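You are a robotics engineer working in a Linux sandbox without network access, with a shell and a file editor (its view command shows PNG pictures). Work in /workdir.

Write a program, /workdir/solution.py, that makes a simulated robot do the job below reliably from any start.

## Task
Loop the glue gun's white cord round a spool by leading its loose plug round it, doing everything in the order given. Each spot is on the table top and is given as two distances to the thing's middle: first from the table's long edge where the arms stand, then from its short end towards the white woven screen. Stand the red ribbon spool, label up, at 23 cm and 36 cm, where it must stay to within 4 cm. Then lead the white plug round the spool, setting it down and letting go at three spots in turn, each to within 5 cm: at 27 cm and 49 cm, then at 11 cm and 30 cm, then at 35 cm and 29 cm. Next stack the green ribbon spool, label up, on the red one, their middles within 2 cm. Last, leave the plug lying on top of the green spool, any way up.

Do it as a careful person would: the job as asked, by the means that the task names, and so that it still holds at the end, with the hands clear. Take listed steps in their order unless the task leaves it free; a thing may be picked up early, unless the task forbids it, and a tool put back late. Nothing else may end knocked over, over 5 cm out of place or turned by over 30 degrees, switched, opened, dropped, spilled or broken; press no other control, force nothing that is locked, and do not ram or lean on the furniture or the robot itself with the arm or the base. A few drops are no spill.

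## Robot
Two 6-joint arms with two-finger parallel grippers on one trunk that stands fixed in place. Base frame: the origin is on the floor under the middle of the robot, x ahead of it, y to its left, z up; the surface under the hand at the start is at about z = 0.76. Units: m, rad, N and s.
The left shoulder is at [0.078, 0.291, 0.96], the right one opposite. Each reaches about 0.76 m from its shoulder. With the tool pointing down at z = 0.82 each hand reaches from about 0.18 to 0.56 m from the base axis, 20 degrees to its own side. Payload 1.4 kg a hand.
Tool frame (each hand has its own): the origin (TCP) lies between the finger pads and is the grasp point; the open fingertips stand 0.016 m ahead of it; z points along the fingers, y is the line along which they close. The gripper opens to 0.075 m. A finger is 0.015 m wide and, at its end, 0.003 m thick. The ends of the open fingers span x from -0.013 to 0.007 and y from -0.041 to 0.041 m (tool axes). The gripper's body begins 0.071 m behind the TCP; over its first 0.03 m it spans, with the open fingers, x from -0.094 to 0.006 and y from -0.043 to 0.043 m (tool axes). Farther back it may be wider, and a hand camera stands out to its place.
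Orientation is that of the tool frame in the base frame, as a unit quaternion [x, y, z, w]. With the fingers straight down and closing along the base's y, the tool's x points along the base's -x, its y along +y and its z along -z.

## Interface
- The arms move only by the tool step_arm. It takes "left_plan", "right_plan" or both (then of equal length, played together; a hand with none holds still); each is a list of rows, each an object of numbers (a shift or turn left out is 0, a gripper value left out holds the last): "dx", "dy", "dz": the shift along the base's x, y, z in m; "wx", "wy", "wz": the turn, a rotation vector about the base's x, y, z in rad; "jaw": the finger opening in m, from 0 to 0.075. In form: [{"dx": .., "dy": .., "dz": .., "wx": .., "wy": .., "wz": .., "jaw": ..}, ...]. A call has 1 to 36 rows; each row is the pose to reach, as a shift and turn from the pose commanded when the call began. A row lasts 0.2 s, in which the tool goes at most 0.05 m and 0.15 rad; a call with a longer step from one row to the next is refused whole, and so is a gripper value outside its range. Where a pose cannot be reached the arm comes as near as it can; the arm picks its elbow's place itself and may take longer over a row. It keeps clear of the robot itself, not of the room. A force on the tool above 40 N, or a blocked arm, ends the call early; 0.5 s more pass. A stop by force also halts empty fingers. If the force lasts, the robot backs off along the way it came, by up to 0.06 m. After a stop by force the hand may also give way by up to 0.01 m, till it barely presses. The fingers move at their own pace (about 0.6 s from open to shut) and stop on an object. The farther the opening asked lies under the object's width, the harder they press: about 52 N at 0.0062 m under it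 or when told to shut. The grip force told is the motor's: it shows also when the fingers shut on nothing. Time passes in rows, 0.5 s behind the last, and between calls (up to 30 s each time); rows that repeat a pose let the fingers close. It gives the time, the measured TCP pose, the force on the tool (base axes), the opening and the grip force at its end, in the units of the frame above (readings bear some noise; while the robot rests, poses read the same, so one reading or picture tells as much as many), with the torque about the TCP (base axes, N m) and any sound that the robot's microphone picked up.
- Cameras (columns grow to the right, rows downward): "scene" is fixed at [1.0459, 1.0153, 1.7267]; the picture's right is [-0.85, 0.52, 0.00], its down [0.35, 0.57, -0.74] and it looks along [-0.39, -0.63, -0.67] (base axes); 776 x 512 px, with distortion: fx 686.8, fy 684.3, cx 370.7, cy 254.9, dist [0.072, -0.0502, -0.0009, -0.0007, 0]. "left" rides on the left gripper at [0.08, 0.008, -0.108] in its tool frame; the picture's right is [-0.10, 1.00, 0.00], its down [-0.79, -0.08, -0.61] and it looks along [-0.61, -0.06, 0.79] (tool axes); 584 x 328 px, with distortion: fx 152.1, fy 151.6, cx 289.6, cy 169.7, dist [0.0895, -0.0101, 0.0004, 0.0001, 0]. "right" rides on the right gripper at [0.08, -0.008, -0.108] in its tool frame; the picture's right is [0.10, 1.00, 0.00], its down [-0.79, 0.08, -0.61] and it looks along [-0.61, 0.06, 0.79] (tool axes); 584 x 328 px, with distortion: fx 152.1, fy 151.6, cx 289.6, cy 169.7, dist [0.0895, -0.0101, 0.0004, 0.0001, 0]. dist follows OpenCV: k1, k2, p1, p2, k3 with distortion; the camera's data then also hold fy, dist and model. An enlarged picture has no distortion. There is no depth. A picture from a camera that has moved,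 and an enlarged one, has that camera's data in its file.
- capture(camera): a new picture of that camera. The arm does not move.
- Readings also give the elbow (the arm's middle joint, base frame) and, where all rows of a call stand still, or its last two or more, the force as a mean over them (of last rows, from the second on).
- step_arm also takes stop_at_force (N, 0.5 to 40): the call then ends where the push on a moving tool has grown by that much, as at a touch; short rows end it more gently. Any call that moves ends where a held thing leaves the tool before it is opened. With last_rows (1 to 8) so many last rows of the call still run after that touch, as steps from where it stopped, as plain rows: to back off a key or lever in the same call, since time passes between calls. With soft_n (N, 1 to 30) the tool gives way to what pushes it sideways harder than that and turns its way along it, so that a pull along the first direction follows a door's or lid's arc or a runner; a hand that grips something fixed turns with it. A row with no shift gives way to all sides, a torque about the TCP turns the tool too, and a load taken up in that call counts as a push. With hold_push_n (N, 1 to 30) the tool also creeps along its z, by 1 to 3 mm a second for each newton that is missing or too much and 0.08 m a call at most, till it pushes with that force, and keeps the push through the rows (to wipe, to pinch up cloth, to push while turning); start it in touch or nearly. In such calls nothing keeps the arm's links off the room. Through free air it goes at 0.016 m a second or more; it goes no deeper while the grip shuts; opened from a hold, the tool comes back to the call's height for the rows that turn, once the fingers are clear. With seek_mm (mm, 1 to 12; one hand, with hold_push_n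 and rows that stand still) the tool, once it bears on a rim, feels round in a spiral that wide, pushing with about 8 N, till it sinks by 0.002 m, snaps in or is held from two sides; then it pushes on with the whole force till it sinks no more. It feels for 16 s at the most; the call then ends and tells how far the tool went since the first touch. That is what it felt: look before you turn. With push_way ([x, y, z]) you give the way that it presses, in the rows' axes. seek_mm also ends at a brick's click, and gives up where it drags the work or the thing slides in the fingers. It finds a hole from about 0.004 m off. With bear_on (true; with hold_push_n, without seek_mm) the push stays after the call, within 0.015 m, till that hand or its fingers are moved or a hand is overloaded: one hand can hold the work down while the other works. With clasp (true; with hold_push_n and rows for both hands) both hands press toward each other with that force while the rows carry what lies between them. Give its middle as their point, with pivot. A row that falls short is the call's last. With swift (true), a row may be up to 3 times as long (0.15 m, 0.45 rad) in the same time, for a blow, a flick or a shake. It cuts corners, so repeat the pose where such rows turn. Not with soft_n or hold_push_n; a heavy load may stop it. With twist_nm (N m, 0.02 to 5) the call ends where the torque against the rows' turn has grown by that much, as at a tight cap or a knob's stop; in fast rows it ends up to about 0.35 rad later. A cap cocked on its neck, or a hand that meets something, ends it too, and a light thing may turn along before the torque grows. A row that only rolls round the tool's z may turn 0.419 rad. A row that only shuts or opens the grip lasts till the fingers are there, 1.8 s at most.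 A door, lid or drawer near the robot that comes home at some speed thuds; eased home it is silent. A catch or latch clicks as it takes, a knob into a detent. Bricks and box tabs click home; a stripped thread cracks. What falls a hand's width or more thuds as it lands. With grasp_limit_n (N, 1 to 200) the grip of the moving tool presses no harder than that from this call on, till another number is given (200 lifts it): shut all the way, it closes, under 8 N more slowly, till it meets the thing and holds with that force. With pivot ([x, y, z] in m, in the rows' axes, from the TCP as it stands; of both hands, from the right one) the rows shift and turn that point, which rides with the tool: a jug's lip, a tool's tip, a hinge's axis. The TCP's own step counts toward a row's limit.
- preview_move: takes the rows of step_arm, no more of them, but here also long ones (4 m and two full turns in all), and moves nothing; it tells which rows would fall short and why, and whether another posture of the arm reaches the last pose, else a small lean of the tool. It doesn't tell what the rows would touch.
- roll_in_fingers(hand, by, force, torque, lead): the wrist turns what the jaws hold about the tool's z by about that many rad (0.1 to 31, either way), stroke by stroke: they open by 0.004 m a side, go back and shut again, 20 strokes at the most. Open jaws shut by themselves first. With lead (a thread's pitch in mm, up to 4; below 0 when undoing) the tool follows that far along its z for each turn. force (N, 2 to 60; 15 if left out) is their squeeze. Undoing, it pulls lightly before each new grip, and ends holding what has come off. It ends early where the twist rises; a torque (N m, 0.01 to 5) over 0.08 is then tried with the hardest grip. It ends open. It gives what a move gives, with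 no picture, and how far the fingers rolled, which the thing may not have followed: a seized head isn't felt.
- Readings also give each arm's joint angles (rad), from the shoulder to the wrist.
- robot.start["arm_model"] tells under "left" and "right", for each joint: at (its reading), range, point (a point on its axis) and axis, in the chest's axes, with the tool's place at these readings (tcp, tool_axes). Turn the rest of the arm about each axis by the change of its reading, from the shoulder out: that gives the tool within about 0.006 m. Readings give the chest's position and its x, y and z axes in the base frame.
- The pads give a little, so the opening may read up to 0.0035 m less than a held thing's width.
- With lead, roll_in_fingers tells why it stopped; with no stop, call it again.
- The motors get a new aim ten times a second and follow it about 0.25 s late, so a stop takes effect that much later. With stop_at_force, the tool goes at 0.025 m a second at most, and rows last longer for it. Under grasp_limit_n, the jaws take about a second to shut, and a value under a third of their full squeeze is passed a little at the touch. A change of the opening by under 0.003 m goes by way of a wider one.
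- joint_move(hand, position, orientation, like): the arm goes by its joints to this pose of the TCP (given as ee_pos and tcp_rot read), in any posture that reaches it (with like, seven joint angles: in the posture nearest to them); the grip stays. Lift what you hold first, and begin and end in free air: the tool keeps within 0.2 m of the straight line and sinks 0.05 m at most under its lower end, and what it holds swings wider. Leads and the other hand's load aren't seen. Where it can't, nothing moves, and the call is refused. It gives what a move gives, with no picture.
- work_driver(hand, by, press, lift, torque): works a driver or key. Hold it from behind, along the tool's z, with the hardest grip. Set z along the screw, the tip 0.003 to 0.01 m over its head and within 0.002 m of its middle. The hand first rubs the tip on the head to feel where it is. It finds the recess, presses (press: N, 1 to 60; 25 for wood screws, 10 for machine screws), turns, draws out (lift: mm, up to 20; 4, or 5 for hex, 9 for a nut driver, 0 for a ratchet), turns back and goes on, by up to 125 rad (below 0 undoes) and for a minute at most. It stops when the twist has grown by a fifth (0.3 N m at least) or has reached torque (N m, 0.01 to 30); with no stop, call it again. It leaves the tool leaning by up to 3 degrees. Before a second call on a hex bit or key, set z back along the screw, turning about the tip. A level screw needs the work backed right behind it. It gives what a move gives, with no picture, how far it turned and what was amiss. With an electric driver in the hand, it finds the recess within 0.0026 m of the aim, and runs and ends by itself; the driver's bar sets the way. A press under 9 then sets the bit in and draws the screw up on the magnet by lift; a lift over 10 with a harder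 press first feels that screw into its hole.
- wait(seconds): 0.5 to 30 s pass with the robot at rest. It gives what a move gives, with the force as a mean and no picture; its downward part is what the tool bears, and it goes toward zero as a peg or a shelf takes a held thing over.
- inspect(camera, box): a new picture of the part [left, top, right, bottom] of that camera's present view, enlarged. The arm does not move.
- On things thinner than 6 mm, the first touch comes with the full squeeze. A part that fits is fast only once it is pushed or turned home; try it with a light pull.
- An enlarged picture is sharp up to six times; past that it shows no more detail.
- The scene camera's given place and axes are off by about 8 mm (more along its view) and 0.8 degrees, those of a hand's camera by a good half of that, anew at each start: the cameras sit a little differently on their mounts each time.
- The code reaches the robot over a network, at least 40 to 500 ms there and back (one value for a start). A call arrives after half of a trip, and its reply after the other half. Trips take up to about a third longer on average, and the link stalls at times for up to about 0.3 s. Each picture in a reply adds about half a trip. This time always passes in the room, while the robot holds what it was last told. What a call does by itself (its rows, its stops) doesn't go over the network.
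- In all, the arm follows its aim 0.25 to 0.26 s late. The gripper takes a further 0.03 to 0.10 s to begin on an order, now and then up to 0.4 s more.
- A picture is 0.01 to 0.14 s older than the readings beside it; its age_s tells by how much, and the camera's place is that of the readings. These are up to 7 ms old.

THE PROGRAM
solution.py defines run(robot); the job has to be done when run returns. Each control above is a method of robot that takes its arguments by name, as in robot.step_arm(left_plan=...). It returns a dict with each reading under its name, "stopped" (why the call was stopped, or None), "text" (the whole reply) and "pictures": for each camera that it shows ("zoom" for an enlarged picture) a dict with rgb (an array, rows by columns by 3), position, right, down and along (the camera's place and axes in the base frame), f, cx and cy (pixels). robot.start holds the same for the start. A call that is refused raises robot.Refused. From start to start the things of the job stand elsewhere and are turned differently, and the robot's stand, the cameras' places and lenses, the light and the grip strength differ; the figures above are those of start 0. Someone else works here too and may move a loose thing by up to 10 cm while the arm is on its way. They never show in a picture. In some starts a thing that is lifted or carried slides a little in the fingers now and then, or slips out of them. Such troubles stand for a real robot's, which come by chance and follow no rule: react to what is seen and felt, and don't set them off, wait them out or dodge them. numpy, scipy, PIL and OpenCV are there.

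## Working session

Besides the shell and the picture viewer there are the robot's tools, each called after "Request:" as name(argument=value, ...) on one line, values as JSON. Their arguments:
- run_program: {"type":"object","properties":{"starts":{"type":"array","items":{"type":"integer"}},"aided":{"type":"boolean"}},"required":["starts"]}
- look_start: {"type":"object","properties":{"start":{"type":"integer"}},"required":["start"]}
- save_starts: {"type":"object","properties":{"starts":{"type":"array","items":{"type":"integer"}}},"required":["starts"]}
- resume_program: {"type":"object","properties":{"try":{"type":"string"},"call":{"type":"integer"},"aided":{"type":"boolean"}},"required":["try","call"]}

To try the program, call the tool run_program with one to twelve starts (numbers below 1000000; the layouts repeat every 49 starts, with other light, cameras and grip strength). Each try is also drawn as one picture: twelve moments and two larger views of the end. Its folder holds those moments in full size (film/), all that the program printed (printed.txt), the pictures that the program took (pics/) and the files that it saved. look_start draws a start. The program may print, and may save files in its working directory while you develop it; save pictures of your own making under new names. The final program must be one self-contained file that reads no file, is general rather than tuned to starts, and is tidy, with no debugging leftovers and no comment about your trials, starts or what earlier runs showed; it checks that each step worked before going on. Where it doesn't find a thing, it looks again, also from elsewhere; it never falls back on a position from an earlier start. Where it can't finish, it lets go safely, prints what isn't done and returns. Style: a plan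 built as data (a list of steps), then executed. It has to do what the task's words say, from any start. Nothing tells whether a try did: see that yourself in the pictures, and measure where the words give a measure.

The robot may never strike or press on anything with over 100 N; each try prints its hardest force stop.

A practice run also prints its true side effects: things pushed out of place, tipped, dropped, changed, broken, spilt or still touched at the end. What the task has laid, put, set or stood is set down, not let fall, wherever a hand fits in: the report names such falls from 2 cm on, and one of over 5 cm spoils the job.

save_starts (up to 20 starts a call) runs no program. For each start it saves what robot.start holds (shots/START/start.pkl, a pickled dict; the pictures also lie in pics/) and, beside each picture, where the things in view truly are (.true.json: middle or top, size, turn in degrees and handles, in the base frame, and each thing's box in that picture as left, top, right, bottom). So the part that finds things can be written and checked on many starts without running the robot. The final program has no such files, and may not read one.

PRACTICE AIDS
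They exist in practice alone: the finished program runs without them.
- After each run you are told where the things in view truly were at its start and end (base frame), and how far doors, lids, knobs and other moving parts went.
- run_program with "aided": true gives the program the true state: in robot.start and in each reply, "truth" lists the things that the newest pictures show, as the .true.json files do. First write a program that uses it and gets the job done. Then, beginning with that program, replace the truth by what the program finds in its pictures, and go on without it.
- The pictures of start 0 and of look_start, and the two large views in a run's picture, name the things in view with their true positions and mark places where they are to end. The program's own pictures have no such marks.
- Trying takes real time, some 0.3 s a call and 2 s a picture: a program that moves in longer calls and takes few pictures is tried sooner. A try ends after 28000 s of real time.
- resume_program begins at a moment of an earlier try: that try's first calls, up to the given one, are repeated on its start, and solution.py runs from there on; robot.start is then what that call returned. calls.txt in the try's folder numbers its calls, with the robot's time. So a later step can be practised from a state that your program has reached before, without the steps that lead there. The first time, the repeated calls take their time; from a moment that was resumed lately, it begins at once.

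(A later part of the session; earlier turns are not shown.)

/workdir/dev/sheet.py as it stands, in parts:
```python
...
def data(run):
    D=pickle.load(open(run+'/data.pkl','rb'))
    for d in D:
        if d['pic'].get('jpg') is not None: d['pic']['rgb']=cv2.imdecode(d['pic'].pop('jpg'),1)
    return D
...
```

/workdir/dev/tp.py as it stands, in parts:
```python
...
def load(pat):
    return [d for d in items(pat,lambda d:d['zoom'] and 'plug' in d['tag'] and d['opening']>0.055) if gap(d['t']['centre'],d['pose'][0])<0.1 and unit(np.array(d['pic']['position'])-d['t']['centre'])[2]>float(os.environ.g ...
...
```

View /workdir/runs/057_start820025/film.png

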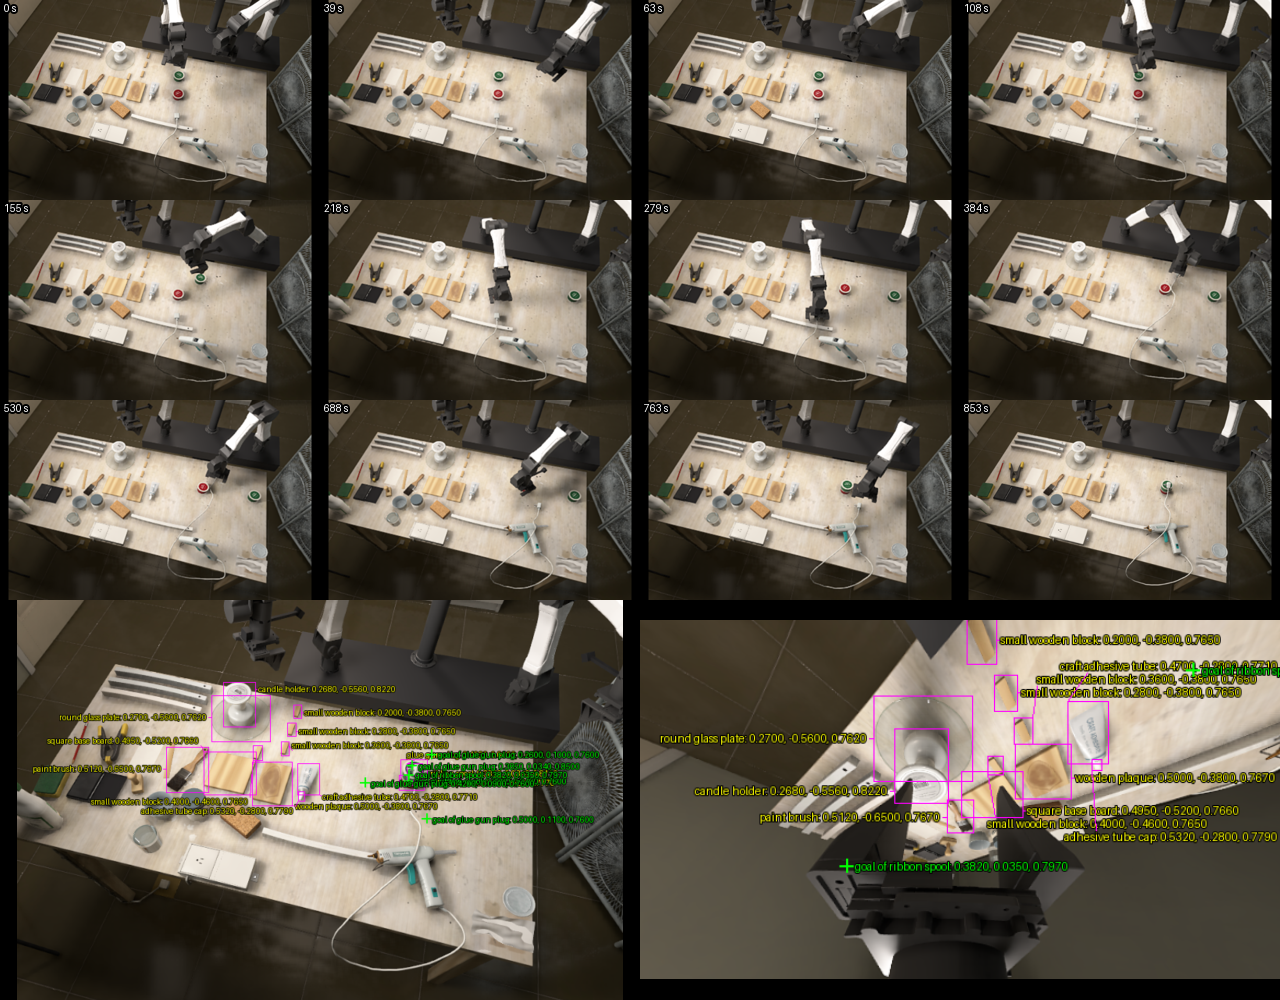

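```bash
cd /workdir && ls -d runs/05[2-6]* && cat dev/loop2.py && cat dev/loop_build.py && cat runs/057_start820025/printed.txt && tail -3 runs/057_start820025/calls.txt
```

```text
runs/052_start0
runs/052_start1
runs/052_start10
runs/052_start22
runs/052_start29
runs/052_start45
runs/053_start0
runs/054_start29
runs/055_start45
runs/056_start1

class LoopJob(Job):
    steadying=None
    def take_turn(self,hand):
        for other in self.hands:
            if other is not hand and other is not self.steadying: self.park(other)
    guard=False
    def obstacles(self,but=None):
        found=super().obstacles(but)
        if self.guard: found+=[(self.spools['red']+[0,-0.03,0.25],0.045)]
        return found
    def plan_steady(self,hand,leader,poses):
        top=self.spools['red']
        pitch,yaw,roll=grid(np.arange(-0.2,0.9,0.1),np.arange(-0.8,0.81,0.1),np.arange(-1.6,1.61,0.4))
        rots=tool_rotation(heading(top-hand.reach.base),pitch,yaw,roll)
        pos=top-rots@[0.0,0.0,0.016]
        theirs=leader.reach.balls(*leader.reach.between(*map(np.array,zip(poses[0],*poses)),0.04))
        free=(np.linalg.norm(hand.reach.balls(pos,rots)[:,None,:,None]-theirs[None,:,None],axis=-1)-BALLS[:,None]-BALLS).min((1,2,3))
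        lean=np.arccos(np.clip(-rots[:,2,2],-1,1))
        cost=np.maximum(strain(hand,pos,rots,[]),strain(hand,pos+0.05*UP,rots,[]))+20*np.maximum(0.07-free,0)+0.5*lean+4*np.maximum(lean-0.85,0)+0.1*abs(roll)
        i=cost.argmin(); pos,rot=pos[i],rots[i]; note('  PINPLAN',cost[i],free[i],pitch[i],yaw[i],roll[i])
        return pos,rot
    def steady(self,hand,leader,poses):
        pos,rot=self.plan_steady(hand,leader,poses)
        self.steadying=hand
        hand.travel(pos+[0.02,-0.16,0.12],rot,0.0); hand.follow([(pos+0.09*UP,rot),(pos+0.035*UP,rot)],0.025)
        if not hand.settle(pos+0.025*UP,rot,(0.005,0.005,0.008),2) and gap(hand.pose()[0],pos)>0.015: note('  PINFAIL',rel(self,hand.pose()[0])); return
        hand.touch_down(pos[2],0.01); hand.shift(-0.005*UP); note('  pinned',rel(self,hand.pose()[0]+rot@[0,0,0.016]))
    def unsteady(self):
        hand,self.steadying=self.steadying,None
        if hand: hand.shift(0.05*UP); hand.shift(np.array([0.02,-0.14,0.07]),0.03); self.park(hand)
    def low(self,route,spot,pin_at,shots=()):
        hand=self.hands[0]; o=self.spot(*RED_SPOT); tag=_O[1]
        places=[o+[r[0],r[1],r[3] if len(r)>3 else -0.008] for r in route]; turns=np.radians([r[2] for r in route])
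        for _ in range(5):
            if self.plug_seen_by is not hand: self.search_plug(hand)
            self.guard=True; carry=self.plan_carry(hand,places,turns); self.guard=False
            if carry.cost>=10: raise Unfinished('reach')
            if self.grip_plug(hand,carry.grasp): break
        else: raise Unfinished('grip')
        way=self.plug_way(places); hand.shift(0.012*UP); poses=list(zip(way-carry.rots@PLUG_GRIP,carry.rots))
        for i,pose in enumerate(poses):
            self.pass_over(hand,pose); note_way(self,hand,i,pose)
            if hand.opening()<PLUG_WIDTHS[0]: self.unsteady(); raise Unfinished('slip')
            if i==pin_at: self.steady(self.hands[1],hand,poses[i:])
            if i in shots: snap(self,f'{tag}.{i}')
        hand.settle(*pose,(0.004,0.004,0.01),2); hand.touch_down(pose[0][2]-0.01,0.01)
        self.plug=self.plug._replace(centre=at_height(hand.pose()[0],TABLE_Z+0.025))
        snap(self,tag+'.h'); self.let_go(hand); self.unsteady()
        self.study_spool(hand,'red'); self.search_plug(hand)
    def stack_any(self):
        spot=tuple((self.study_spool(self.hands[0],'red')-self.corner)@self.table_axes.T)
        self.stack_spools(spot,ASIDE_SPOT)
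    def lay_once(self,turn):
        top=self.spools['green']; self.search_plug(self.hands[0]); out=(self.plug.centre-top)*FLAT
        route=np.array([out+0.02*UP,0.5*out+[-0.01,0.01,0.03],0.02*UP-0.01*unit(out),-0.005*unit(out)])
        for _ in range(3):
            carry=self.choose_carry(top+route,np.radians([0,turn/2,turn,turn]))
            if self.hover_over(carry.hand,'green',carry.rots[-1]) and self.carry_plug(carry,self.spools['green']+route): break
PLAN[8]=('s2',LoopJob.low,dict(spot=PLUG_SPOTS[1],pin_at=3,route=[(-0.08,-0.14,-10),(-0.17,-0.1,-35),(-0.18,-0.01,-55),(-0.175,0.08,-70),(-0.135,0.07,-60)]))
PLAN[9]=('s3',LoopJob.low,dict(spot=PLUG_SPOTS[2],pin_at=1,shots=(5,),route=[(-0.15,0.08,-5),(-0.12,0.14,-40),(0.0,0.17,-75),(0.13,0.16,-100),(0.19,0.12,-115),(0.11,0.08,-95)]))
PLAN[10]=('stack',LoopJob.stack_any,{})
PLAN[11]=('lay',LoopJob.lay_once,dict(turn=10))
"""Lead the glue gun's plug round the red spool, stack the green spool on that and lay the plug on top."""
import re
from collections import namedtuple

import cv2
import numpy as np
from scipy import ndimage
from scipy.spatial.transform import Rotation

UP = np.array([0.0, 0.0, 1.0])
FLAT = np.array([1.0, 1.0, 0.0])
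TABLE_Z = 0.76
TRAVEL_Z = 0.895  # the hand's lowest point stays above this between places
PLINTH_X, PLINTH_Z = 0.152, 0.845  # the front and the top of the robot's own plinth

# Sizes of the things, in metres.
SPOOL_RADIUS, RIBBON_RADIUS, LABEL_RADIUS, SPOOL_HEIGHT = 0.035, 0.031, 0.028, 0.034
OTHER_COLOUR = {"red": "green", "green": "red"}

# The hand, in its tool frame.
OPEN = 0.075
FINGERTIP = np.array([0.007, 0.0, 0.016])


def unit(v):
    return v / np.linalg.norm(v, axis=-1, keepdims=True)


def gap(a, b):
    """Distance between places, seen from above."""
    return np.linalg.norm((np.asarray(a) - b)[..., :2], axis=-1)


def gap_to_way(point, start, end):
    """Distance from a place to a straight way, seen from above."""
    return gap(np.linspace(start, end, 40), point).min()


def angle_between(a, b):
    return Rotation.from_matrix(a @ b.T).magnitude()


def grid(*values):
    """All combinations of the values, as one flat array for each."""
    return [part.ravel() for part in np.meshgrid(*values)]


def at_height(point, z):
    return np.array([point[0], point[1], z])


def wrap(angle):
    return (angle + np.pi) % (2 * np.pi) - np.pi


def heading(v):
    return np.arctan2(v[..., 1], v[..., 0])


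def turn_z(angle):
    return Rotation.from_rotvec(np.outer(angle, UP)).as_matrix().reshape(np.shape(angle) + (3, 3))


# ---------------------------------------------------------------- seeing

class View:
    """A picture together with the geometry of the camera that took it."""

    def __init__(self, picture, shift=0.0):
        self.rgb = picture["rgb"].astype(np.float32)
        self.position = np.array(picture["position"]) + shift
        self.axes = np.array([picture["right"], picture["down"], picture["along"]])
        self.focal = np.array([picture["f"], picture.get("fy", picture["f"])])
        self.centre = np.array([picture["cx"], picture["cy"]])
        self.dist = np.array(picture.get("dist", np.zeros(5)), float)
        self.size = np.array(self.rgb.shape[1::-1])
        self.clear = np.ones(self.rgb.shape[:2], np.uint8)

    def hide(self, solids):
        """Mark what lies behind these convex solids as not shown."""
        for corners in solids:
            cv2.fillConvexPoly(self.clear, cv2.convexHull(self.project(corners).round().astype(np.int32)), 0)

    def project(self, points):
        """Pixels of points in the base frame."""
        local = (points - self.position) @ self.axes.T
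        x, y = np.moveaxis(local[..., :2] / np.maximum(local[..., 2:], 1e-4), -1, 0)
        field = np.sum((np.maximum(abs(self.centre), abs(self.size - self.centre)) / self.focal) ** 2)
        r2 = np.minimum(x * x + y * y, min(field, 4.5))
        k1, k2, _, _, k3 = self.dist
        scale = 1 + r2 * (k1 + r2 * (k2 + r2 * k3))
        return np.clip(np.stack([x * scale, y * scale], -1) * self.focal + self.centre, -2e4, 2e4)

    def rays(self, pixels):
        flat = (np.reshape(pixels, (-1, 1, 2)) - self.centre) / self.focal
        flat = cv2.undistortPoints(flat, np.eye(3), self.dist)[:, 0]
        return unit(np.c_[flat, np.ones(len(flat))] @ self.axes).reshape(np.shape(pixels)[:-1] + (3,))

    def nearest(self, point, guess, doubt, depth_doubt=np.inf):
        """The place on the line of sight through a point that best suits a guess (doubt by axis) and the point's depth."""
        sight = point - self.position
        weights, own = sight / doubt ** 2, sight @ sight / depth_doubt ** 2
        return self.position + sight * ((guess - self.position) @ weights + own) / (sight @ weights + own)

    def sample(self, points):
        """The picture resampled at a grid of points, and which of them it shows."""
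        pixels = self.project(points).astype(np.float32)
        shown = cv2.remap(self.clear, pixels, None, cv2.INTER_NEAREST) > 0
        return cv2.remap(self.rgb, pixels, None, cv2.INTER_LINEAR, borderMode=cv2.BORDER_REPLICATE), shown

    def from_above(self, centre, half, step):
        """The level of centre seen from above, rows along x and columns along y: picture, shown, points."""
        x, y = (np.arange(-round(h / step), round(h / step) + 1) * step for h in np.broadcast_to(half, 2))
        points = centre + np.stack(np.meshgrid(x, y, [0.0], indexing="ij"), -1)[:, :, 0]
        return (*self.sample(points), points)


def blur(image, sigma):
    return cv2.GaussianBlur(image.astype(np.float32), (0, 0), sigma)


def correlate(image, kernel):
    return cv2.filter2D(image.astype(np.float32), -1, kernel.astype(np.float32), borderType=cv2.BORDER_CONSTANT)


def table_colour(view):
    """The colour of the bare table top in this picture."""
    rgb, shown, _ = view.from_above(np.array([0.45, 0.0, TABLE_Z]), (0.2, 0.3), 0.005)
    pixels = rgb[shown] if shown.sum() > 50 else view.rgb.reshape(-1, 3)
    light = pixels.sum(1)
    return np.median(pixels[light >= np.percentile(light, 40)], axis=0)


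def find_edge(points, weight, inward, spread=0.2):
    """The straight line through the most edge points, as (point on it, inward normal), or None."""
    best = (0.0, None, None)
    for angle in np.arange(-spread, spread, 0.003):
        normal = turn_z(angle) @ inward
        offsets = points @ normal
        votes, bins = np.histogram(offsets, np.arange(-1.5, 1.5, 0.002), weights=weight)
        votes = ndimage.uniform_filter1d(votes, 3) * 3
        if votes.max() > best[0]:
            best = (votes.max(), normal, bins[votes.argmax()] + 0.001)
    support, normal, offset = best
    if support < 0.08:
        return None
    on_line = points[abs(points @ normal - offset) < 0.004]
    middle = on_line.mean(0)
    across = np.r_[np.linalg.svd((on_line - middle)[:, :2], full_matrices=False)[2][1], 0.0]
    return middle, across * np.sign(across @ inward), support


def table_edge(view, inward, centre, half):
    """The table top's edge that faces the given way, within half of centre."""
    step = 0.002
    rgb, shown, points = view.from_above(at_height(centre, TABLE_Z), half, step)
    tone = np.log(blur(rgb, 1.0) + 8) - np.log(table_colour(view) + 8)
    light = tone.mean(2)
    like_table = shown & (light > -0.75) & (np.ptp(tone, axis=2) < 0.22)
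    axis, sign = int(abs(inward[1])), int(inward.sum())
    rise = sign * np.gradient(light, axis=axis)
    inside = np.roll(ndimage.uniform_filter1d(like_table * 1.0, 13, axis), -9 * sign, axis)
    outside = np.roll(ndimage.uniform_filter1d(light, 9, axis), 6 * sign, axis)
    crest = (rise > 0.035) & (rise >= ndimage.maximum_filter1d(rise, 5, axis))
    crest &= (inside > 0.9) & (outside < np.roll(light, -4 * sign, axis) - 0.2)
    crest &= ndimage.binary_erosion(shown, iterations=5)
    return find_edge(points[crest], np.full(crest.sum(), step), inward)


def colour_share(rgb, white, colour):
    """How red or green each pixel is, from 0 to 1."""
    r, g, b = np.moveaxis(rgb / white, -1, 0)
    if colour == "red":
        return np.clip(((r - np.maximum(g, b)) / (r + 0.1) - 0.12) / 0.2, 0, 1)
    return np.clip(((g - np.maximum(r, b - 0.03)) / (g + 0.1) - 0.04) / 0.1, 0, 1)


def ring(inner, outer):
    """An averaging kernel over a ring, radii in pixels."""
    n = int(outer) + 2
    radius = np.hypot(*np.mgrid[-n:n + 1, -n:n + 1])
    kernel = np.clip(radius - inner + 0.5, 0, 1) * np.clip(outer - radius + 0.5, 0, 1)
    return kernel / kernel.sum()


def ring_angles(kernel):
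    """The direction of each pixel of a kernel from its middle."""
    n = len(kernel) // 2
    return np.arctan2(*np.mgrid[-n:n + 1, -n:n + 1][::-1])


def spot_spool(view, colour, centre, half):
    """Rough middle of the top of the spool of this colour within half of centre, or None."""
    step = 0.003
    rgb, shown, points = view.from_above(centre, half, step)
    share = colour_share(rgb, table_colour(view), colour) * shown
    score = correlate(share, ring(-1, 0.028 / step)) - 2 * correlate(share, ring(0.075 / step, 0.09 / step))
    best = np.unravel_index(score.argmax(), score.shape)
    return points[best] if score[best] > 0.1 else None


def edge_tensor(rgb, sigma, floor):
    """Strength of edges (0 to 1) times cos and sin of twice their normal's angle."""
    tone = np.log(blur(rgb, sigma) + 10)
    tone = np.dstack([tone.mean(2), 2 * (tone[..., 2] - tone[..., 0])])
    a, b = np.gradient(tone, axis=(0, 1))
    aa, bb, ab = (a * a).sum(2), (b * b).sum(2), (a * b).sum(2)
    norm = aa + bb + floor ** 2
    return (aa - bb) / norm, 2 * ab / norm


def ribbon_band(eye, scale, step):
    """An averaging kernel over the ribbon that shows beside a spool's top, given the eye's place from that top."""
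    drop, rim = 0.028 / (0.028 + eye[2] / scale), SPOOL_RADIUS * scale / step
    shift = eye[:2] * drop / step
    n = int(rim + min(abs(shift).max(), rim))
    x, y = np.mgrid[-n:n + 1, -n:n + 1]
    band = (np.hypot(x - shift[0], y - shift[1]) < RIBBON_RADIUS * scale * (1 - drop) / step - 2) & (np.hypot(x, y) > rim + 2)
    return band / max(band.sum(), 0.5 * rim ** 2)


def measure_spool(view, colour, guess):
    """Middle of a spool's top from its label, rim and ribbon, whose size gives the distance; None if they don't show."""
    step, white = 0.0007, table_colour(view)
    rgb, shown, points = view.from_above(guess, 0.075, step)
    cos2, sin2 = (part * shown for part in edge_tensor(rgb, 1.2, 0.02))
    share = (colour_share(rgb, white, colour) - 2 * colour_share(rgb, white, OTHER_COLOUR[colour])) * shown
    unlike_rim = abs(share) + np.clip((0.45 - (rgb / white).mean(2)) / 0.2, 0, 1) * shown
    best, top = 0.56, None
    for scale in np.arange(0.76, 1.28, 0.012):
        label, rim = LABEL_RADIUS * scale / step, SPOOL_RADIUS * scale / step
        score = 0.3 * correlate(share, ring(label - 5, label - 2)) - 0.5 * correlate(unlike_rim, ring(label + 2, rim - 2))
        for radius, weight in ((label, 0.6), (rim, 0.4)):
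            kernel = ring(radius - 0.7, radius + 0.7)
            angle = 2 * ring_angles(kernel)
            score += weight * (correlate(cos2, kernel * np.cos(angle)) + correlate(sin2, kernel * np.sin(angle)))
        score /= np.maximum(correlate(shown, ring(label, rim)), 0.65)
        score += 0.3 * correlate(share, ribbon_band(view.position - guess, scale, step))
        if score.max() > best:
            middle = points[np.unravel_index(score.argmax(), score.shape)]
< truncated lines 314-1505 >
...rn, turn])
            on_top = self.plug_on_top(0.06)
            if on_top or self.hover_over(carry.hand, "green", carry.rots[-1]):
                self.carry_plug(carry, self.spools["green"] + route, on_top)
            if self.study_spool(carry.hand, "green")[2] < STACK_Z - 0.02:
                self.study_spool(carry.hand, "red")
            offset = self.stack_offset(carry.hand)
            if offset is None or gap(offset, 0.0) > 0.017 or gap(self.spools["red"], self.spot(*spot)) > 0.029:
                self.search_plug()
                if gap(self.plug.centre, [self.spot(*spot), *self.spools.values()]).min() < 0.085:
                    self.lead_plug(rest, retreat)
                self.stack_spools(spot, aside)
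            elif self.plug_stays(carry.hand, min(0.026 + 0.002 * attempt, 0.032)):
                return
        raise Unfinished("the plug would not stay on the green spool")


# Spots: from the table's long edge and from its short end. Routes add the plug's height and its turn in degrees.
# The springy cord would push the light spool off its spot, so the routes round it lift the cord clear of it.
RED_SPOT, HANDOVER_SPOT, ASIDE_SPOT = (0.23, 0.36), (0.16, 0.4), (0.24, 0.08)
PLUG_SPOTS = [(0.27, 0.49), (0.11, 0.30), (0.35, 0.29)]
PLAN = [
    ("check how the hand cameras sit", Job.check_cameras, {}),
    ("measure the table", Job.measure_table, {}),
    ("find the spools and the plug", Job.find_things, {}),
    ("stand the green spool between the hands", Job.stand_spool, dict(colour="green", spot=HANDOVER_SPOT, tolerance=0.04)),
    ("match the hands' measures", Job.match_hands, dict(colour="green")),
    ("stand the green spool out of the cord's way", Job.stand_spool, dict(colour="green", spot=ASIDE_SPOT, tolerance=0.04)),
    ("stand the red spool at its spot", Job.stand_spool, dict(colour="red", spot=RED_SPOT, tolerance=0.012)),
    ("lead the plug to the first spot", Job.lead_plug, dict(spot=PLUG_SPOTS[0], route=[
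        (0.31, 0.5, 0.01, 0), (0.2, 0.51, 0.01, -5), (0.26, 0.495, 0.0, -15)])),
    ("lead the plug to the second spot", Job.lead_plug, dict(spot=PLUG_SPOTS[1], route=[
        (0.13, 0.45, 0.16, -10), (0.06, 0.28, 0.14, -25), (0.105, 0.295, 0.11, -25), (0.107, 0.3, 0.0, -25)])),
    ("lead the plug to the third spot", Job.lead_plug, dict(spot=PLUG_SPOTS[2], route=[
        (0.11, 0.28, 0.18, 0), (0.23, 0.21, 0.16, -5), (0.365, 0.27, 0.1, -10), (0.353, 0.287, 0.0, -10)])),
    ("stack the green spool on the red one", Job.stack_spools, dict(spot=RED_SPOT, aside=ASIDE_SPOT)),
    ("lay the plug on the green spool", Job.lay_plug, dict(spot=RED_SPOT, aside=ASIDE_SPOT, rest=PLUG_SPOTS[2])),
]


def run(robot):
    job = Job(robot)
    for done, (name, step, details) in enumerate(PLAN):
        try:
            miss = step(job, **details)
        except (Unfinished, robot.Refused) as trouble:
            print(f"Stopped: {trouble}. Not done: {'; '.join(left for left, _, _ in PLAN[done:])}.")
            break
        print(f"Done: {name}." if miss is None else f"Done: {name}, seen {100 * miss:.1f} cm off.")
    job.clear_hands()

# ---- development recorder
import pickle as _pickle, traceback as _tb
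_LOG=open('log.txt','w'); _DATA=[]; _TRUTH={}
np.set_printoptions(precision=4,suppress=True,linewidth=200)
def note(*a):
    print(*[round(x,4) if isinstance(x,float) else x for x in a],file=_LOG); _LOG.flush()
class _Rec:
    def __init__(s,r): s._r=r; s.start=r.start; s.Refused=r.Refused; s.last=r.start; s.tag=''; s.n=0
    def __getattr__(s,name):
        f=getattr(s._r,name)
        def call(**kw):
            r=f(**kw); s.n+=1
            if 'time_s' in r: s.last=r
            if r.get('stopped'): note('   STOP',name,r['stopped'])
            extra=[l for l in r['text'].split('\n') if 'sound' in l or 'short' in l or 'heard' in l]
            if extra: note('   TEXT',extra[0][:10],extra[0][-95:])
            for t in r.get('truth') or []:
                if t['name']=='glue gun plug': _TRUTH['plug']=t
            for k,p in r.get('pictures',{}).items():
                cam=kw.get('camera',k); q=dict(p); q['rgb']=None
                q['jpg']=cv2.imencode('.png',p['rgb'])[1]
                _DATA.append(dict(n=s.n,cam=cam,zoom=k=='zoom',tag=_tb.extract_stack()[-4].name+'/'+_tb.extract_stack()[-3].name,pic=q,t=s.last['time_s'],
                    truth=[t for t in r.get('truth') or [] if t['name'] in('glue gun plug','ribbon spool','craft table far end')],
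                    pose=None if cam=='scene' else (np.array(s.last[cam+'_ee_pos']),Rotation.from_quat(s.last[cam+'_tcp_rot']).as_matrix()),
                    opening=None if cam=='scene' else s.last[cam+'_opening']))
            return r
        return call

def rel(j,p): return np.round((np.asarray(p)-_O[0])*100,1)
def pose_text(rot):
    a=Rotation.from_matrix(rot).as_euler('ZXY',degrees=True); return f'{(a[0]+90+180)%360-180:.0f}/{a[1]:.0f}/{a[2]:.0f}'
def note_plug(j,tag,view,p):
    t=_TRUTH.get('plug'); _DATA[-1]['fit']=(tuple(p),tuple(p),0); _DATA[-1]['shift']=view.position-_DATA[-1]['pic']['position']
    note('   '+tag,f'{p.score:.2f}',rel(j,p.centre),pose_text(p.rot),'el%.0f'%np.degrees(np.arcsin(unit(view.position-p.centre)[2])),'|',*([rel(j,t['centre']),(t['yaw']+90+180)%360-180,t['tilt']] if t else []),'i',len(_DATA)-1,'call',j.link.robot.n)
def note_plugs(j,tag,view,ps):
    for p in ps:
        if p is None: note('   '+tag,'none i',len(_DATA)-1)
        else: note_plug(j,tag,view,p)
def note_inhand(j,hand,tag):
    v=hand.look(hand.pose()[0],0.05); pos,rot=hand.pose(); t=_TRUTH.get('plug'); d=_DATA[-1]
    d['tag']='inhand '+tag; d['belief']=tuple(j.plug); d['bias']=hand.bias.copy(); d['shift']=v.position-d['pic']['position']; d['step']=_O[1]; d['spools']=dict(j.spools)
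    if t: note('   INHAND',tag,np.round((np.array(t['centre'])-pos)@rot*100,1),(t['yaw']+270)%360-180,t['tilt'],round(hand.opening(),4),'i',len(_DATA)-1)
def spools_true(j): return [rel(j,np.array(x['centre'])+[0,0,0.017]) for x in _DATA[-1]['truth'] if x['name']=='ribbon spool' and gap(x['centre'],_O[0])<0.4]
def note_spool(j,hand,colour,top):
    T=spools_true(j); m=None if top is None else rel(j,top)
    note('   spool',colour,hand.name[0],m,'%.2f'%measure_spool.best,'err',*([min((m-t for t in T),key=np.linalg.norm).round(1)] if T and top is not None else []),'i',len(_DATA)-1,'call',j.link.robot.n)
def note_foot(j,foot,found):
    note('   FOOT',None if found is None else np.round((found-foot)*100,1),*spools_true(j),'i',len(_DATA)-1)
def note_way(j,hand,i,pose):
    sh,tu=hand.error(*pose); note('   WAY',i,hand.name[0],rel(j,hand.pose()[0]),'off',np.round(sh*100,1),round(np.degrees(tu.magnitude())),hand.opening())
def note_held(j,hand):
    note('   HELD',rel(j,hand.pose()[0]),round(hand.opening(),3)); snap(j,_O[1]+'.h')
def snap(j,tag):
    c=View(j.link.robot.start['pictures']['scene']).project(_O[0]+[0.1,-0.02,0.03]).astype(int); w,h=(165,109)
    c=np.clip(c,[w,h],[776-w,512-h]); r=j.link.robot.inspect(camera='scene',box=[int(c[0]-w),int(c[1]-h),int(c[0]+w),int(c[1]+h)]); _DATA[-1]['tag']=tag
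    t=_TRUTH.get('plug')
    if t: note(tag,'plug',rel(j,t['centre']),(t['yaw']+270)%360-180,t['tilt'],*[rel(j,x['centre']) for x in r['truth'] if x['name']=='ribbon spool'],'call',j.link.robot.n,'t',j.link.reading['time_s'])
_O=[np.zeros(3),'']; _LAST='end'; measure_spool.best=0

import glob as _glob
def save_state(j,tag):
    robot=j.link.robot; j.link.reading=robot.wait(seconds=0.5)
    seen=None if j.plug_seen_by is None else j.plug_seen_by.name
    _pickle.dump(dict(o=_O[0],tag=tag,job={k:v for k,v in j.__dict__.items() if k not in('link','hands','plug','plug_seen_by','failed_grasps')},plug=tuple(j.plug),seen=seen,n=robot.n,start=robot.start,
        t=j.link.reading['time_s'],ee=np.r_[j.link.reading['left_ee_pos'],j.link.reading['right_ee_pos']],hands=[dict(bias=h.bias,aim=h.aim,shifts=h.shifts) for h in j.hands]),open(f'state_{tag}_{robot.n}_{j.link.reading["time_s"]:.0f}.pkl','wb'))
    note('SAVED',tag,robot.n)
def load_state(robot):
    now=robot.start; ee=np.r_[now['left_ee_pos'],now['right_ee_pos']]; best=None
    for f in _glob.glob('/workdir/runs/*/state_*.pkl'):
        if abs(float(f[:-4].split('_')[-1])-now['time_s'])<30:
            S=_pickle.load(open(f,'rb')); d=np.abs(S['ee']-ee).max()+1e-4*abs(S['t']-now['time_s'])
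            if best is None or d<best[0]: best=d,S,f
    d,S,f=best; robot.start=S['start']; robot.n=S['n']; j=LoopJob(robot); j.__dict__.update(S['job']); j.plug=Plug(*S['plug']); _O[0]=S['o']
    for h,s in zip(j.hands,S['hands']):
        h.correct(s['bias']); h.aim=s['aim']; h.shifts=s['shifts']
        if h.name==S['seen']: j.plug_seen_by=h
    j.link.reading=now; note('origin',_O[0]); note('RESUMED',f,d)
    return j,S['tag']
TAGS='cam table find hand match aside red s1 s2 s3 stacked end'.split()
def run(robot):
    robot=_Rec(robot); first=0
    if robot.start['time_s']>5:
        j,tag=load_state(robot); first=TAGS.index(tag)+1
    else:
        j=LoopJob(robot)
        f=[t for t in robot.start.get('truth',[]) if t['name']=='craft table far end']
        if f: f=f[0]['top']; _O[0]=np.array([f[0]-0.35+0.23,f[1]+0.22-0.36,TABLE_Z])
        note('origin',_O[0])
    try:
        for tag,(name,step,details) in list(zip(TAGS,PLAN))[first:]:
            _O[1]=tag; note('STEP',name,'call',robot.n); step(j,**details)
            if tag=='end': j.clear_hands(); robot.wait(seconds=3)
            if tag in('s2','s3','stacked'):
                for h in j.hands: j.park(h)
            if tag in('s1','s2','s3','stacked','end'): snap(j,tag)
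            if tag in('s1','s2','s3','stacked'): save_state(j,tag)
            if tag==_LAST: break
        note('RESULT done')
    except Unfinished as e: note('UNFINISHED',e); print('UNFINISHED',e); j.clear_hands(); snap(j,'end')
    except Exception: note('CRASH',_tb.format_exc()); print('CRASH')
    finally: _pickle.dump(_DATA,open('data.pkl','wb'))

class LoopJob(Job):
    steadying=None
    def take_turn(self,hand):
        for other in self.hands:
            if other is not hand and other is not self.steadying: self.park(other)
    guard=False
    def obstacles(self,but=None):
        found=super().obstacles(but)
        if self.guard: found+=[(self.spools['red']+[0,-0.03,0.25],0.045)]
        return found
    def plan_steady(self,hand,leader,poses):
        top=self.spools['red']
        pitch,yaw,roll=grid(np.arange(-0.2,0.9,0.1),np.arange(-0.8,0.81,0.1),np.arange(-1.6,1.61,0.4))
        rots=tool_rotation(heading(top-hand.reach.base),pitch,yaw,roll)
        pos=top-rots@[0.0,0.0,0.016]
        theirs=leader.reach.balls(*leader.reach.between(*map(np.array,zip(poses[0],*poses)),0.04))
        free=(np.linalg.norm(hand.reach.balls(pos,rots)[:,None,:,None]-theirs[None,:,None],axis=-1)-BALLS[:,None]-BALLS).min((1,2,3))
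        lean=np.arccos(np.clip(-rots[:,2,2],-1,1))
        cost=np.maximum(strain(hand,pos,rots,[]),strain(hand,pos+0.05*UP,rots,[]))+20*np.maximum(0.07-free,0)+0.5*lean+4*np.maximum(lean-0.85,0)+0.1*abs(roll)
        i=cost.argmin(); pos,rot=pos[i],rots[i]; note('  PINPLAN',cost[i],free[i],pitch[i],yaw[i],roll[i])
        return pos,rot
    def steady(self,hand,leader,poses):
        pos,rot=self.plan_steady(hand,leader,poses)
        self.steadying=hand
        hand.travel(pos+[0.02,-0.16,0.12],rot,0.0); hand.follow([(pos+0.09*UP,rot),(pos+0.035*UP,rot)],0.025)
        if not hand.settle(pos+0.025*UP,rot,(0.005,0.005,0.008),2) and gap(hand.pose()[0],pos)>0.015: note('  PINFAIL',rel(self,hand.pose()[0])); return
        hand.touch_down(pos[2],0.01); hand.shift(-0.005*UP); note('  pinned',rel(self,hand.pose()[0]+rot@[0,0,0.016]))
    def unsteady(self):
        hand,self.steadying=self.steadying,None
        if hand: hand.shift(0.05*UP); hand.shift(np.array([0.02,-0.14,0.07]),0.03); self.park(hand)
    def low(self,route,spot,pin_at,shots=()):
        hand=self.hands[0]; o=self.spot(*RED_SPOT); tag=_O[1]
        places=[o+[r[0],r[1],r[3] if len(r)>3 else -0.008] for r in route]; turns=np.radians([r[2] for r in route])
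        for _ in range(5):
            if self.plug_seen_by is not hand: self.search_plug(hand)
            self.guard=True; carry=self.plan_carry(hand,places,turns); self.guard=False
            if carry.cost>=10: raise Unfinished('reach')
            if self.grip_plug(hand,carry.grasp): break
        else: raise Unfinished('grip')
        way=self.plug_way(places); hand.shift(0.012*UP); poses=list(zip(way-carry.rots@PLUG_GRIP,carry.rots))
        for i,pose in enumerate(poses):
            self.pass_over(hand,pose); note_way(self,hand,i,pose)
            if hand.opening()<PLUG_WIDTHS[0]: self.unsteady(); raise Unfinished('slip')
            if i==pin_at: self.steady(self.hands[1],hand,poses[i:])
            if i in shots: snap(self,f'{tag}.{i}')
        hand.settle(*pose,(0.004,0.004,0.01),2); hand.touch_down(pose[0][2]-0.01,0.01)
        self.plug=self.plug._replace(centre=at_height(hand.pose()[0],TABLE_Z+0.025))
        snap(self,tag+'.h'); self.let_go(hand); self.unsteady()
        self.study_spool(hand,'red'); self.search_plug(hand)
    def stack_any(self):
        spot=tuple((self.study_spool(self.hands[0],'red')-self.corner)@self.table_axes.T)
        self.stack_spools(spot,ASIDE_SPOT)
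    def lay_once(self,turn):
        top=self.spools['green']; self.search_plug(self.hands[0]); out=(self.plug.centre-top)*FLAT
        route=np.array([out+0.02*UP,0.5*out+[-0.01,0.01,0.03],0.02*UP-0.01*unit(out),-0.005*unit(out)])
        for _ in range(3):
            carry=self.choose_carry(top+route,np.radians([0,turn/2,turn,turn]))
            if self.hover_over(carry.hand,'green',carry.rots[-1]) and self.carry_plug(carry,self.spools['green']+route): break
PLAN[8]=('s2',LoopJob.low,dict(spot=PLUG_SPOTS[1],pin_at=3,route=[(-0.08,-0.14,-10),(-0.17,-0.1,-35),(-0.18,-0.01,-55),(-0.175,0.08,-70),(-0.135,0.07,-60)]))
PLAN[9]=('s3',LoopJob.low,dict(spot=PLUG_SPOTS[2],pin_at=1,shots=(5,),route=[(-0.15,0.08,-5),(-0.12,0.14,-40),(0.0,0.17,-75),(0.13,0.16,-100),(0.19,0.12,-115),(0.11,0.08,-95)]))
PLAN[10]=('stack',LoopJob.stack_any,{})
PLAN[11]=('lay',LoopJob.lay_once,dict(turn=10))
Done: check how the hand cameras sit.
Done: measure the table.
Done: find the spools and the plug.
Done: stand the green spool between the hands, seen 0.3 cm off.
Done: match the hands' measures.
Done: stand the green spool out of the cord's way, seen 0.2 cm off.
Done: stand the red spool at its spot, seen 0.4 cm off.
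Done: lead the plug to the first spot, seen 1.3 cm off.
Done: lead the plug to the second spot, seen 0.9 cm off.
Done: lead the plug to the third spot, seen 1.7 cm off.
Done: stack the green spool on the red one, seen 0.4 cm off.
Done: lay the plug on the green spool.
Not done: winding the cord itself round the spool; it was lifted clear so that the spool keeps its spot.
480 846.0 s inspect
481 851.3 s step_arm
482 852.4 s step_arm
```

```bash
cd /workdir && for r in runs/052_start* runs/05[3-6]_*; do echo "== $r"; grep -E "^(s1|s2|s3|stacked|end)[^ ]* plug|PINFAIL|pinned|UNFIN|RESULT" $r/log.txt | cut -c1-150; done 2>&1 | head -120
```

```text
== runs/052_start0
s1.h plug [  2.3 -13.    2. ] -127.0 19 [0.2 1.3 1.7] [ 1.1 26.8  1.7] call 160 t 255.3
s1 plug [  2.4 -12.7   2. ] -101.0 2 [0.2 1.3 1.7] [ 1.1 26.8  1.7] call 170 t 276.9
  PINFAIL [ -1.2 -10.   16.3]
s2.h plug [-13.2   6.5   2. ] -179.0 8 [0.2 1.3 1.7] [ 1.1 26.8  1.7] call 221 t 363.1
s2 plug [-12.9   6.8   2. ] -171.0 10 [0.2 1.3 1.7] [ 1.1 26.8  1.7] call 240 t 402.9
  PINFAIL [-5.4 -4.   7.2]
s3.5 plug [14.3 13.1  3.1] 77.0 6 [6.1 6.3 1.7] [ 1.1 26.8  1.7] call 273 t 454.8
s3.h plug [10.7  8.4  2.7] 96.0 8 [5.4 6.  1.7] [ 1.1 26.8  1.7] call 297 t 474.6
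s3 plug [10.9 10.3  1.9] 99.0 24 [3.2 5.7 1.7] [ 1.1 26.8  1.7] call 317 t 522.2
stacked plug [10.9 10.3  1.9] 99.0 24 [3.2 5.7 1.7] [3.7 5.9 5.1] call 358 t 581.6
end.h plug [3.3 8.4 8.7] 103.0 27 [3.5 5.7 1.7] [4.6 5.9 5.1] call 402 t 646.7
end plug [3.9 7.8 8.6] 113.0 63 [3.5 5.7 1.7] [4.6 5.9 5.1] call 409 t 660.0
RESULT done
== runs/052_start1
s1.h plug [  3.  -12.1   2.1] 143.0 1 [-0.6  0.7  1.7] [-1.2 26.8  1.7] call 173 t 270.6
s1 plug [  3.5 -11.9   2.1] 145.0 13 [-0.6  0.7  1.7] [-1.2 26.8  1.7] call 183 t 290.2
  PINFAIL [-3.8 -3.9 15.4]
s2.h plug [-14.2   7.    2. ] 82.0 5 [3.3 7.6 1.7] [-1.2 26.8  1.7] call 233 t 378.1
s2 plug [-14.1   6.9   2. ] 87.0 4 [3.3 7.6 1.7] [-1.2 26.8  1.7] call 253 t 421.2
  PINFAIL [-1.6 -4.5 14.8]
s3.5 plug [18.  11.1  3.6] 43.0 5 [27.2  3.6  1.7] [-1.2 26.8  1.7] call 284 t 469.7
s3.h plug [15.2  9.6  2.1] 41.0 2 [27.   3.   1.7] [-1.2 26.8  1.7] call 310 t 492.5
s3 plug [14.7  8.8  1.4] 66.0 50 [27.   3.   1.7] [-1.2 26.8  1.7] call 337 t 547.1
UNFINISHED the green spool would not stand on the red one
end plug [14.7  8.8  1.4] 66.0 50 [27.   3.   1.7] [-1.2 26.8  1.7] call 358 t 581.3
== runs/052_start10
s1.h plug [  4.6 -13.3   2.1] -3.0 2 [ 1.3 -0.9  1.7] [-0.4 28.   1.7] call 169 t 303.2
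s1.h plug [  4.9 -13.7   1.8] 51.0 74 [ 1.3 -0.9  1.7] [-0.4 28.   1.7] call 217 t 386.5
s1 plug [  6.  -13.7   1.8] 51.0 65 [ 1.3 -0.9  1.7] [-0.4 28.   1.7] call 227 t 405.5
  pinned [ 1.1 -0.4  3.3]
s2.h plug [-14.4   6.1   1.5] -28.0 78 [ 1.2 -0.8  1.7] [-0.4 28.   1.7] call 285 t 521.5
s2 plug [-15.2   4.2   1.8] 14.0 66 [2.9 0.8 1.7] [-0.4 28.   1.7] call 304 t 571.3
  pinned [ 2.  -0.   3.4]
s3.5 plug [ 1.2 17.1  2.2] -58.0 71 [3.  0.8 1.7] [-0.4 28.   1.7] call 353 t 648.4
s3.h plug [ 1.3 17.1  1.8] -56.0 71 [3.  0.8 1.7] [-0.4 28.   1.7] call 362 t 659.0
s3 plug [ 0.8 17.5  1.9] 31.0 90 [ 2.7 -1.6  1.7] [-0.4 28.   1.7] call 382 t 706.6
stacked plug [ 0.8 17.5  1.9] 31.0 90 [ 2.7 -1.6  1.7] [ 2.8 -1.6  5.1] call 421 t 778.3
end.h plug [ 2.6 -2.   8.6] 34.0 89 [ 2.7 -1.6  1.7] [ 2.9 -1.6  5.1] call 466 t 854.7
end plug [ 2.9 -4.   8.6] 28.0 49 [ 2.7 -1.6  1.7] [ 2.9 -1.6  5.1] call 473 t 868.4
RESULT done
== runs/052_start22
s1.h plug [  2.9 -12.3   2. ] -178.0 12 [ 0.6 -0.3  1.7] [ 0.9 27.1  1.7] call 160 t 321.8
s1 plug [  3.6 -12.7   2. ] -153.0 0 [ 0.6 -0.3  1.7] [ 0.9 27.1  1.7] call 170 t 344.0
  PINFAIL [-0.6 -7.5 15.6]
s2.h plug [-14.5   6.9   2.1] 143.0 3 [0.4 1.1 1.7] [ 0.9 27.1  1.7] call 223 t 453.5
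s2 plug [-14.4   7.1   2.1] 147.0 8 [0.4 1.1 1.7] [ 0.9 27.1  1.7] call 242 t 501.9
  PINFAIL [-1.6 -5.7 15.2]
s3.5 plug [19.8 12.1  3.9] 54.0 8 [12.9  8.6  1.7] [ 0.9 27.1  1.7] call 278 t 565.8
s3.h plug [15.   9.5  2.7] 69.0 8 [9.8 5.7 1.7] [ 0.9 27.1  1.7] call 288 t 579.1
s3 plug [13.5  9.5  1.9] 67.0 28 [8.3 6.  1.7] [ 0.9 27.1  1.7] call 308 t 634.7
stacked plug [13.5  9.6  1.9] 67.0 26 [8.3 6.  1.7] [8.5 6.  5.1] call 349 t 712.7
end.h plug [8.1 4.4 8.7] 80.0 14 [10.7  6.3  1.7] [10.8  6.1  5.1] call 398 t 807.5
end plug [9.8 1.8 1.9] 61.0 54 [11.5  6.6  1.7] [12.7  6.9  5.1] call 405 t 822.6
RESULT done
== runs/052_start29
s1.h plug [  2.9 -14.8   2.1] -74.0 2 [ 0.5 -1.7  1.7] [ 3.3 28.3  1.7] call 186 t 300.3
s1 plug [  3.2 -15.1   2. ] -59.0 17 [ 0.5 -1.7  1.7] [ 3.3 28.3  1.7] call 196 t 323.0
  PINFAIL [-3.6 -4.7 10.9]
s2.h plug [-12.4   7.    2. ] -115.0 15 [ 0.5 -1.7  1.7] [ 3.3 28.3  1.7] call 239 t 391.1
s2 plug [-12.4   7.4   2. ] -107.0 13 [ 0.5 -1.7  1.7] [ 3.3 28.3  1.7] call 258 t 433.5
  PINFAIL [-2.9 -3.7  6.3]
s3.5 plug [20.5 12.5  5.6] 136.0 25 [8.9 6.7 1.7] [ 3.3 28.3  1.7] call 293 t 488.2
s3.h plug [13.1  7.3  1.9] 154.0 27 [6.3 3.8 1.7] [ 3.3 28.3  1.7] call 310 t 506.4
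s3 plug [10.7 13.6  1.9] 175.0 58 [5.3 3.  1.7] [ 3.3 28.3  1.7] call 332 t 566.6
stacked plug [10.7 13.6  1.9] 175.0 58 [5.4 3.  1.7] [5.1 3.  5.1] call 376 t 633.3
end.h plug [5.9 2.6 8.8] -167.0 47 [6.4 2.9 1.7] [6.6 2.8 5.1] call 417 t 698.3
end plug [5.9 3.1 8.5] -167.0 48 [6.4 2.9 1.7] [6.6 2.8 5.1] call 424 t 713.0
RESULT done
== runs/052_start45
s1.h plug [  2.9 -13.5   2. ] 50.0 1 [-0.1 -1.3  1.7] [ 0.8 27.   1.7] call 171 t 275.0
s1 plug [  3.5 -13.3   2. ] 53.0 11 [-0.1 -1.3  1.7] [ 0.8 27.   1.7] call 181 t 296.4
  PINFAIL [ -4.1 -11.3  14.4]
s2.h plug [-14.   6.   2.] -7.0 12 [0.6 2.3 1.7] [ 0.8 27.   1.7] call 229 t 381.8
s2 plug [-13.7   5.6   2. ] 3.0 10 [0.7 2.6 1.7] [ 0.8 27.   1.7] call 249 t 423.9
  PINFAIL [-7.8 -6.9  8.6]
s3.5 plug [-6.3 14.4  3.7] -61.0 9 [2.  4.5 1.7] [ 0.8 27.   1.7] call 280 t 468.1
s3.h plug [-6.2 14.5  3. ] -61.0 9 [2.  4.5 1.7] [ 0.8 27.   1.7] call 299 t 484.1
s3 plug [-8.4 12.3  1.9] 21.0 61 [6.5 6.6 1.7] [ 0.8 27.   1.7] call 319 t 527.4
stacked plug [-8.4 12.3  1.9] 21.0 61 [6.5 6.6 1.7] [6.5 6.8 5.1] call 360 t 588.6
end.h plug [7.8 7.3 8.7] 15.0 44 [6.5 6.6 1.7] [6.6 6.8 5.1] call 404 t 650.9
end plug [13.1  7.4  2. ] 16.0 13 [6.4 6.5 1.7] [6.3 6.7 5.1] call 411 t 663.9
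RESULT done
== runs/053_start0
  pinned [0.8 2.7 5.2]
s3.5 plug [14.1 13.1  3.5] 98.0 5 [0.8 1.9 1.7] [ 1.1 26.8  1.7] call 278 t 457.4
s3.h plug [10.7  8.4  2. ] 121.0 7 [0.8 1.9 1.7] [ 1.1 26.8  1.7] call 288 t 467.2
s3 plug [10.1  9.8  2. ] 119.0 15 [0.7 1.7 1.7] [ 1.1 26.8  1.7] call 307 t 511.1
stacked plug [10.1  9.8  2. ] 119.0 15 [0.7 1.7 1.7] [1.1 1.7 5.1] call 350 t 572.7
end.h plug [0.6 1.4 8.7] 131.0 19 [2.8 2.6 1.7] [3.2 2.5 5.1] call 396 t 640.8
end plug [0.2 2.1 7.3] 113.0 58 [2.8 2.6 1.7] [4.4 3.4 5.1] call 403 t 655.7
RESULT done
== runs/054_start29
  pinned [ 0.3 -0.5  4. ]
s3.5 plug [20.2 12.7  5.3] 137.0 24 [8.6 0.7 1.7] [ 3.3 28.3  1.7] call 297 t 492.0
s3.h plug [13.4  7.3  1.9] 155.0 27 [8.6 0.7 1.7] [ 3.3 28.3  1.7] call 315 t 511.2
s3 plug [12.  11.9  1.9] 158.0 57 [8.5 0.3 1.7] [ 3.3 28.3  1.7] call 338 t 568.3
stacked plug [12.  11.9  1.9] 158.0 57 [8.5 0.3 1.7] [8.6 0.2 5.1] call 385 t 638.3
end.h plug [10.1 -0.5  8.8] -180.0 44 [8.6 0.3 1.8] [8.8 0.2 5.2] call 432 t 707.8
end plug [ 9.9 -0.3  8.6] -172.0 33 [8.6 0.3 1.7] [8.8 0.2 5.1] call 439 t 722.9
RESULT done
== runs/055_start45
  pinned [1.4 4.1 5.3]
s3.5 plug [15.  12.6  3.8] -75.0 11 [16.5 -0.1  1.7] [ 0.8 27.   1.7] call 286 t 477.4
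s3.h plug [10.   7.7  2. ] -50.0 10 [17.8 -2.6  1.7] [ 0.8 27.   1.7] call 297 t 488.5
s3 plug [9.6 7.4 2. ] -37.0 9 [18.5 -2.4  1.7] [ 0.8 27.   1.7] call 319 t 538.4
stacked plug [8.  5.9 2. ] -22.0 9 [19.1 -2.3  1.7] [18.9 -2.4  5.1] call 360 t 607.5
end.h plug [19.5 -2.4  8.8] -13.0 7 [19.1 -2.3  1.7] [19.8 -1.6  5.1] call 406 t 676.6
end plug [20.1 -2.6  8.4] 3.0 39 [19.1 -2.3  1.7] [19.8 -1.6  5.1] call 413 t 690.1
RESULT done
== runs/056_start1
  pinned [-0.5  0.6  4. ]
s2.h plug [-14.9   5.3   2.1] -179.0 90 [-0.6  0.8  1.7] [-1.2 26.8  1.7] call 240 t 389.1
s2 plug [-16.    3.1   1.4] 136.0 50 [-0.6  0.8  1.7] [-1.2 26.8  1.7] call 259 t 431.2
  pinned [-0.6  0.4  0.9]
s3.5 plug [13.4 13.1  2.5] 48.0 50 [10.8  5.3  1.7] [-1.2 26.8  1.7] call 311 t 510.7
s3.h plug [10.8  8.   1.8] 50.0 48 [9.2 1.5 1.7] [-1.2 26.8  1.7] call 322 t 522.0
s3 plug [11.3  8.8  1.5] 63.0 49 [9.3 1.  1.7] [-1.2 26.8  1.7] call 342 t 567.7
stacked plug [ 9.4 10.1  1.5] 106.0 80 [9.3 1.  1.7] [10.   0.7  5.1] call 384 t 633.2
end.h plug [10.   0.6  8.3] -72.0 91 [9.3 1.  1.7] [9.2 0.2 5.1] call 433 t 700.6
```

```bash
cd /workdir && cat > dev/ls2.py <<'E'
import pickle,cv2,glob,sys,numpy as np
rows=[]
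for r in sys.argv[1:]:
    D=pickle.load(open(r+'/data.pkl','rb'))
    ims=[]
    for d in D:
        if d['cam']=='scene' and d['zoom'] and d['tag'].split('.')[0] in('s1','s2','s3','stacked','end'):
            im=cv2.cvtColor(cv2.imdecode(d['pic']['jpg'],1),cv2.COLOR_RGB2BGR); im=cv2.resize(im,(300,198)); cv2.putText(im,r.split('/')[-1]+' '+d['tag'],(3,12),0,0.42,(255,0,255),1); ims.append(im)
    ims=ims[-6:] if len(ims)>6 else ims
    while len(ims)<6: ims.append(np.zeros((198,300,3),np.uint8))
    rows.append(np.hstack(ims))
cv2.imwrite('dev/a.png',np.vstack(rows))
E
python3 dev/ls2.py runs/053_start0 runs/054_start29 runs/055_start45 runs/056_start1 runs/052_start10 runs/052_start22
```

```text
(no output)
```

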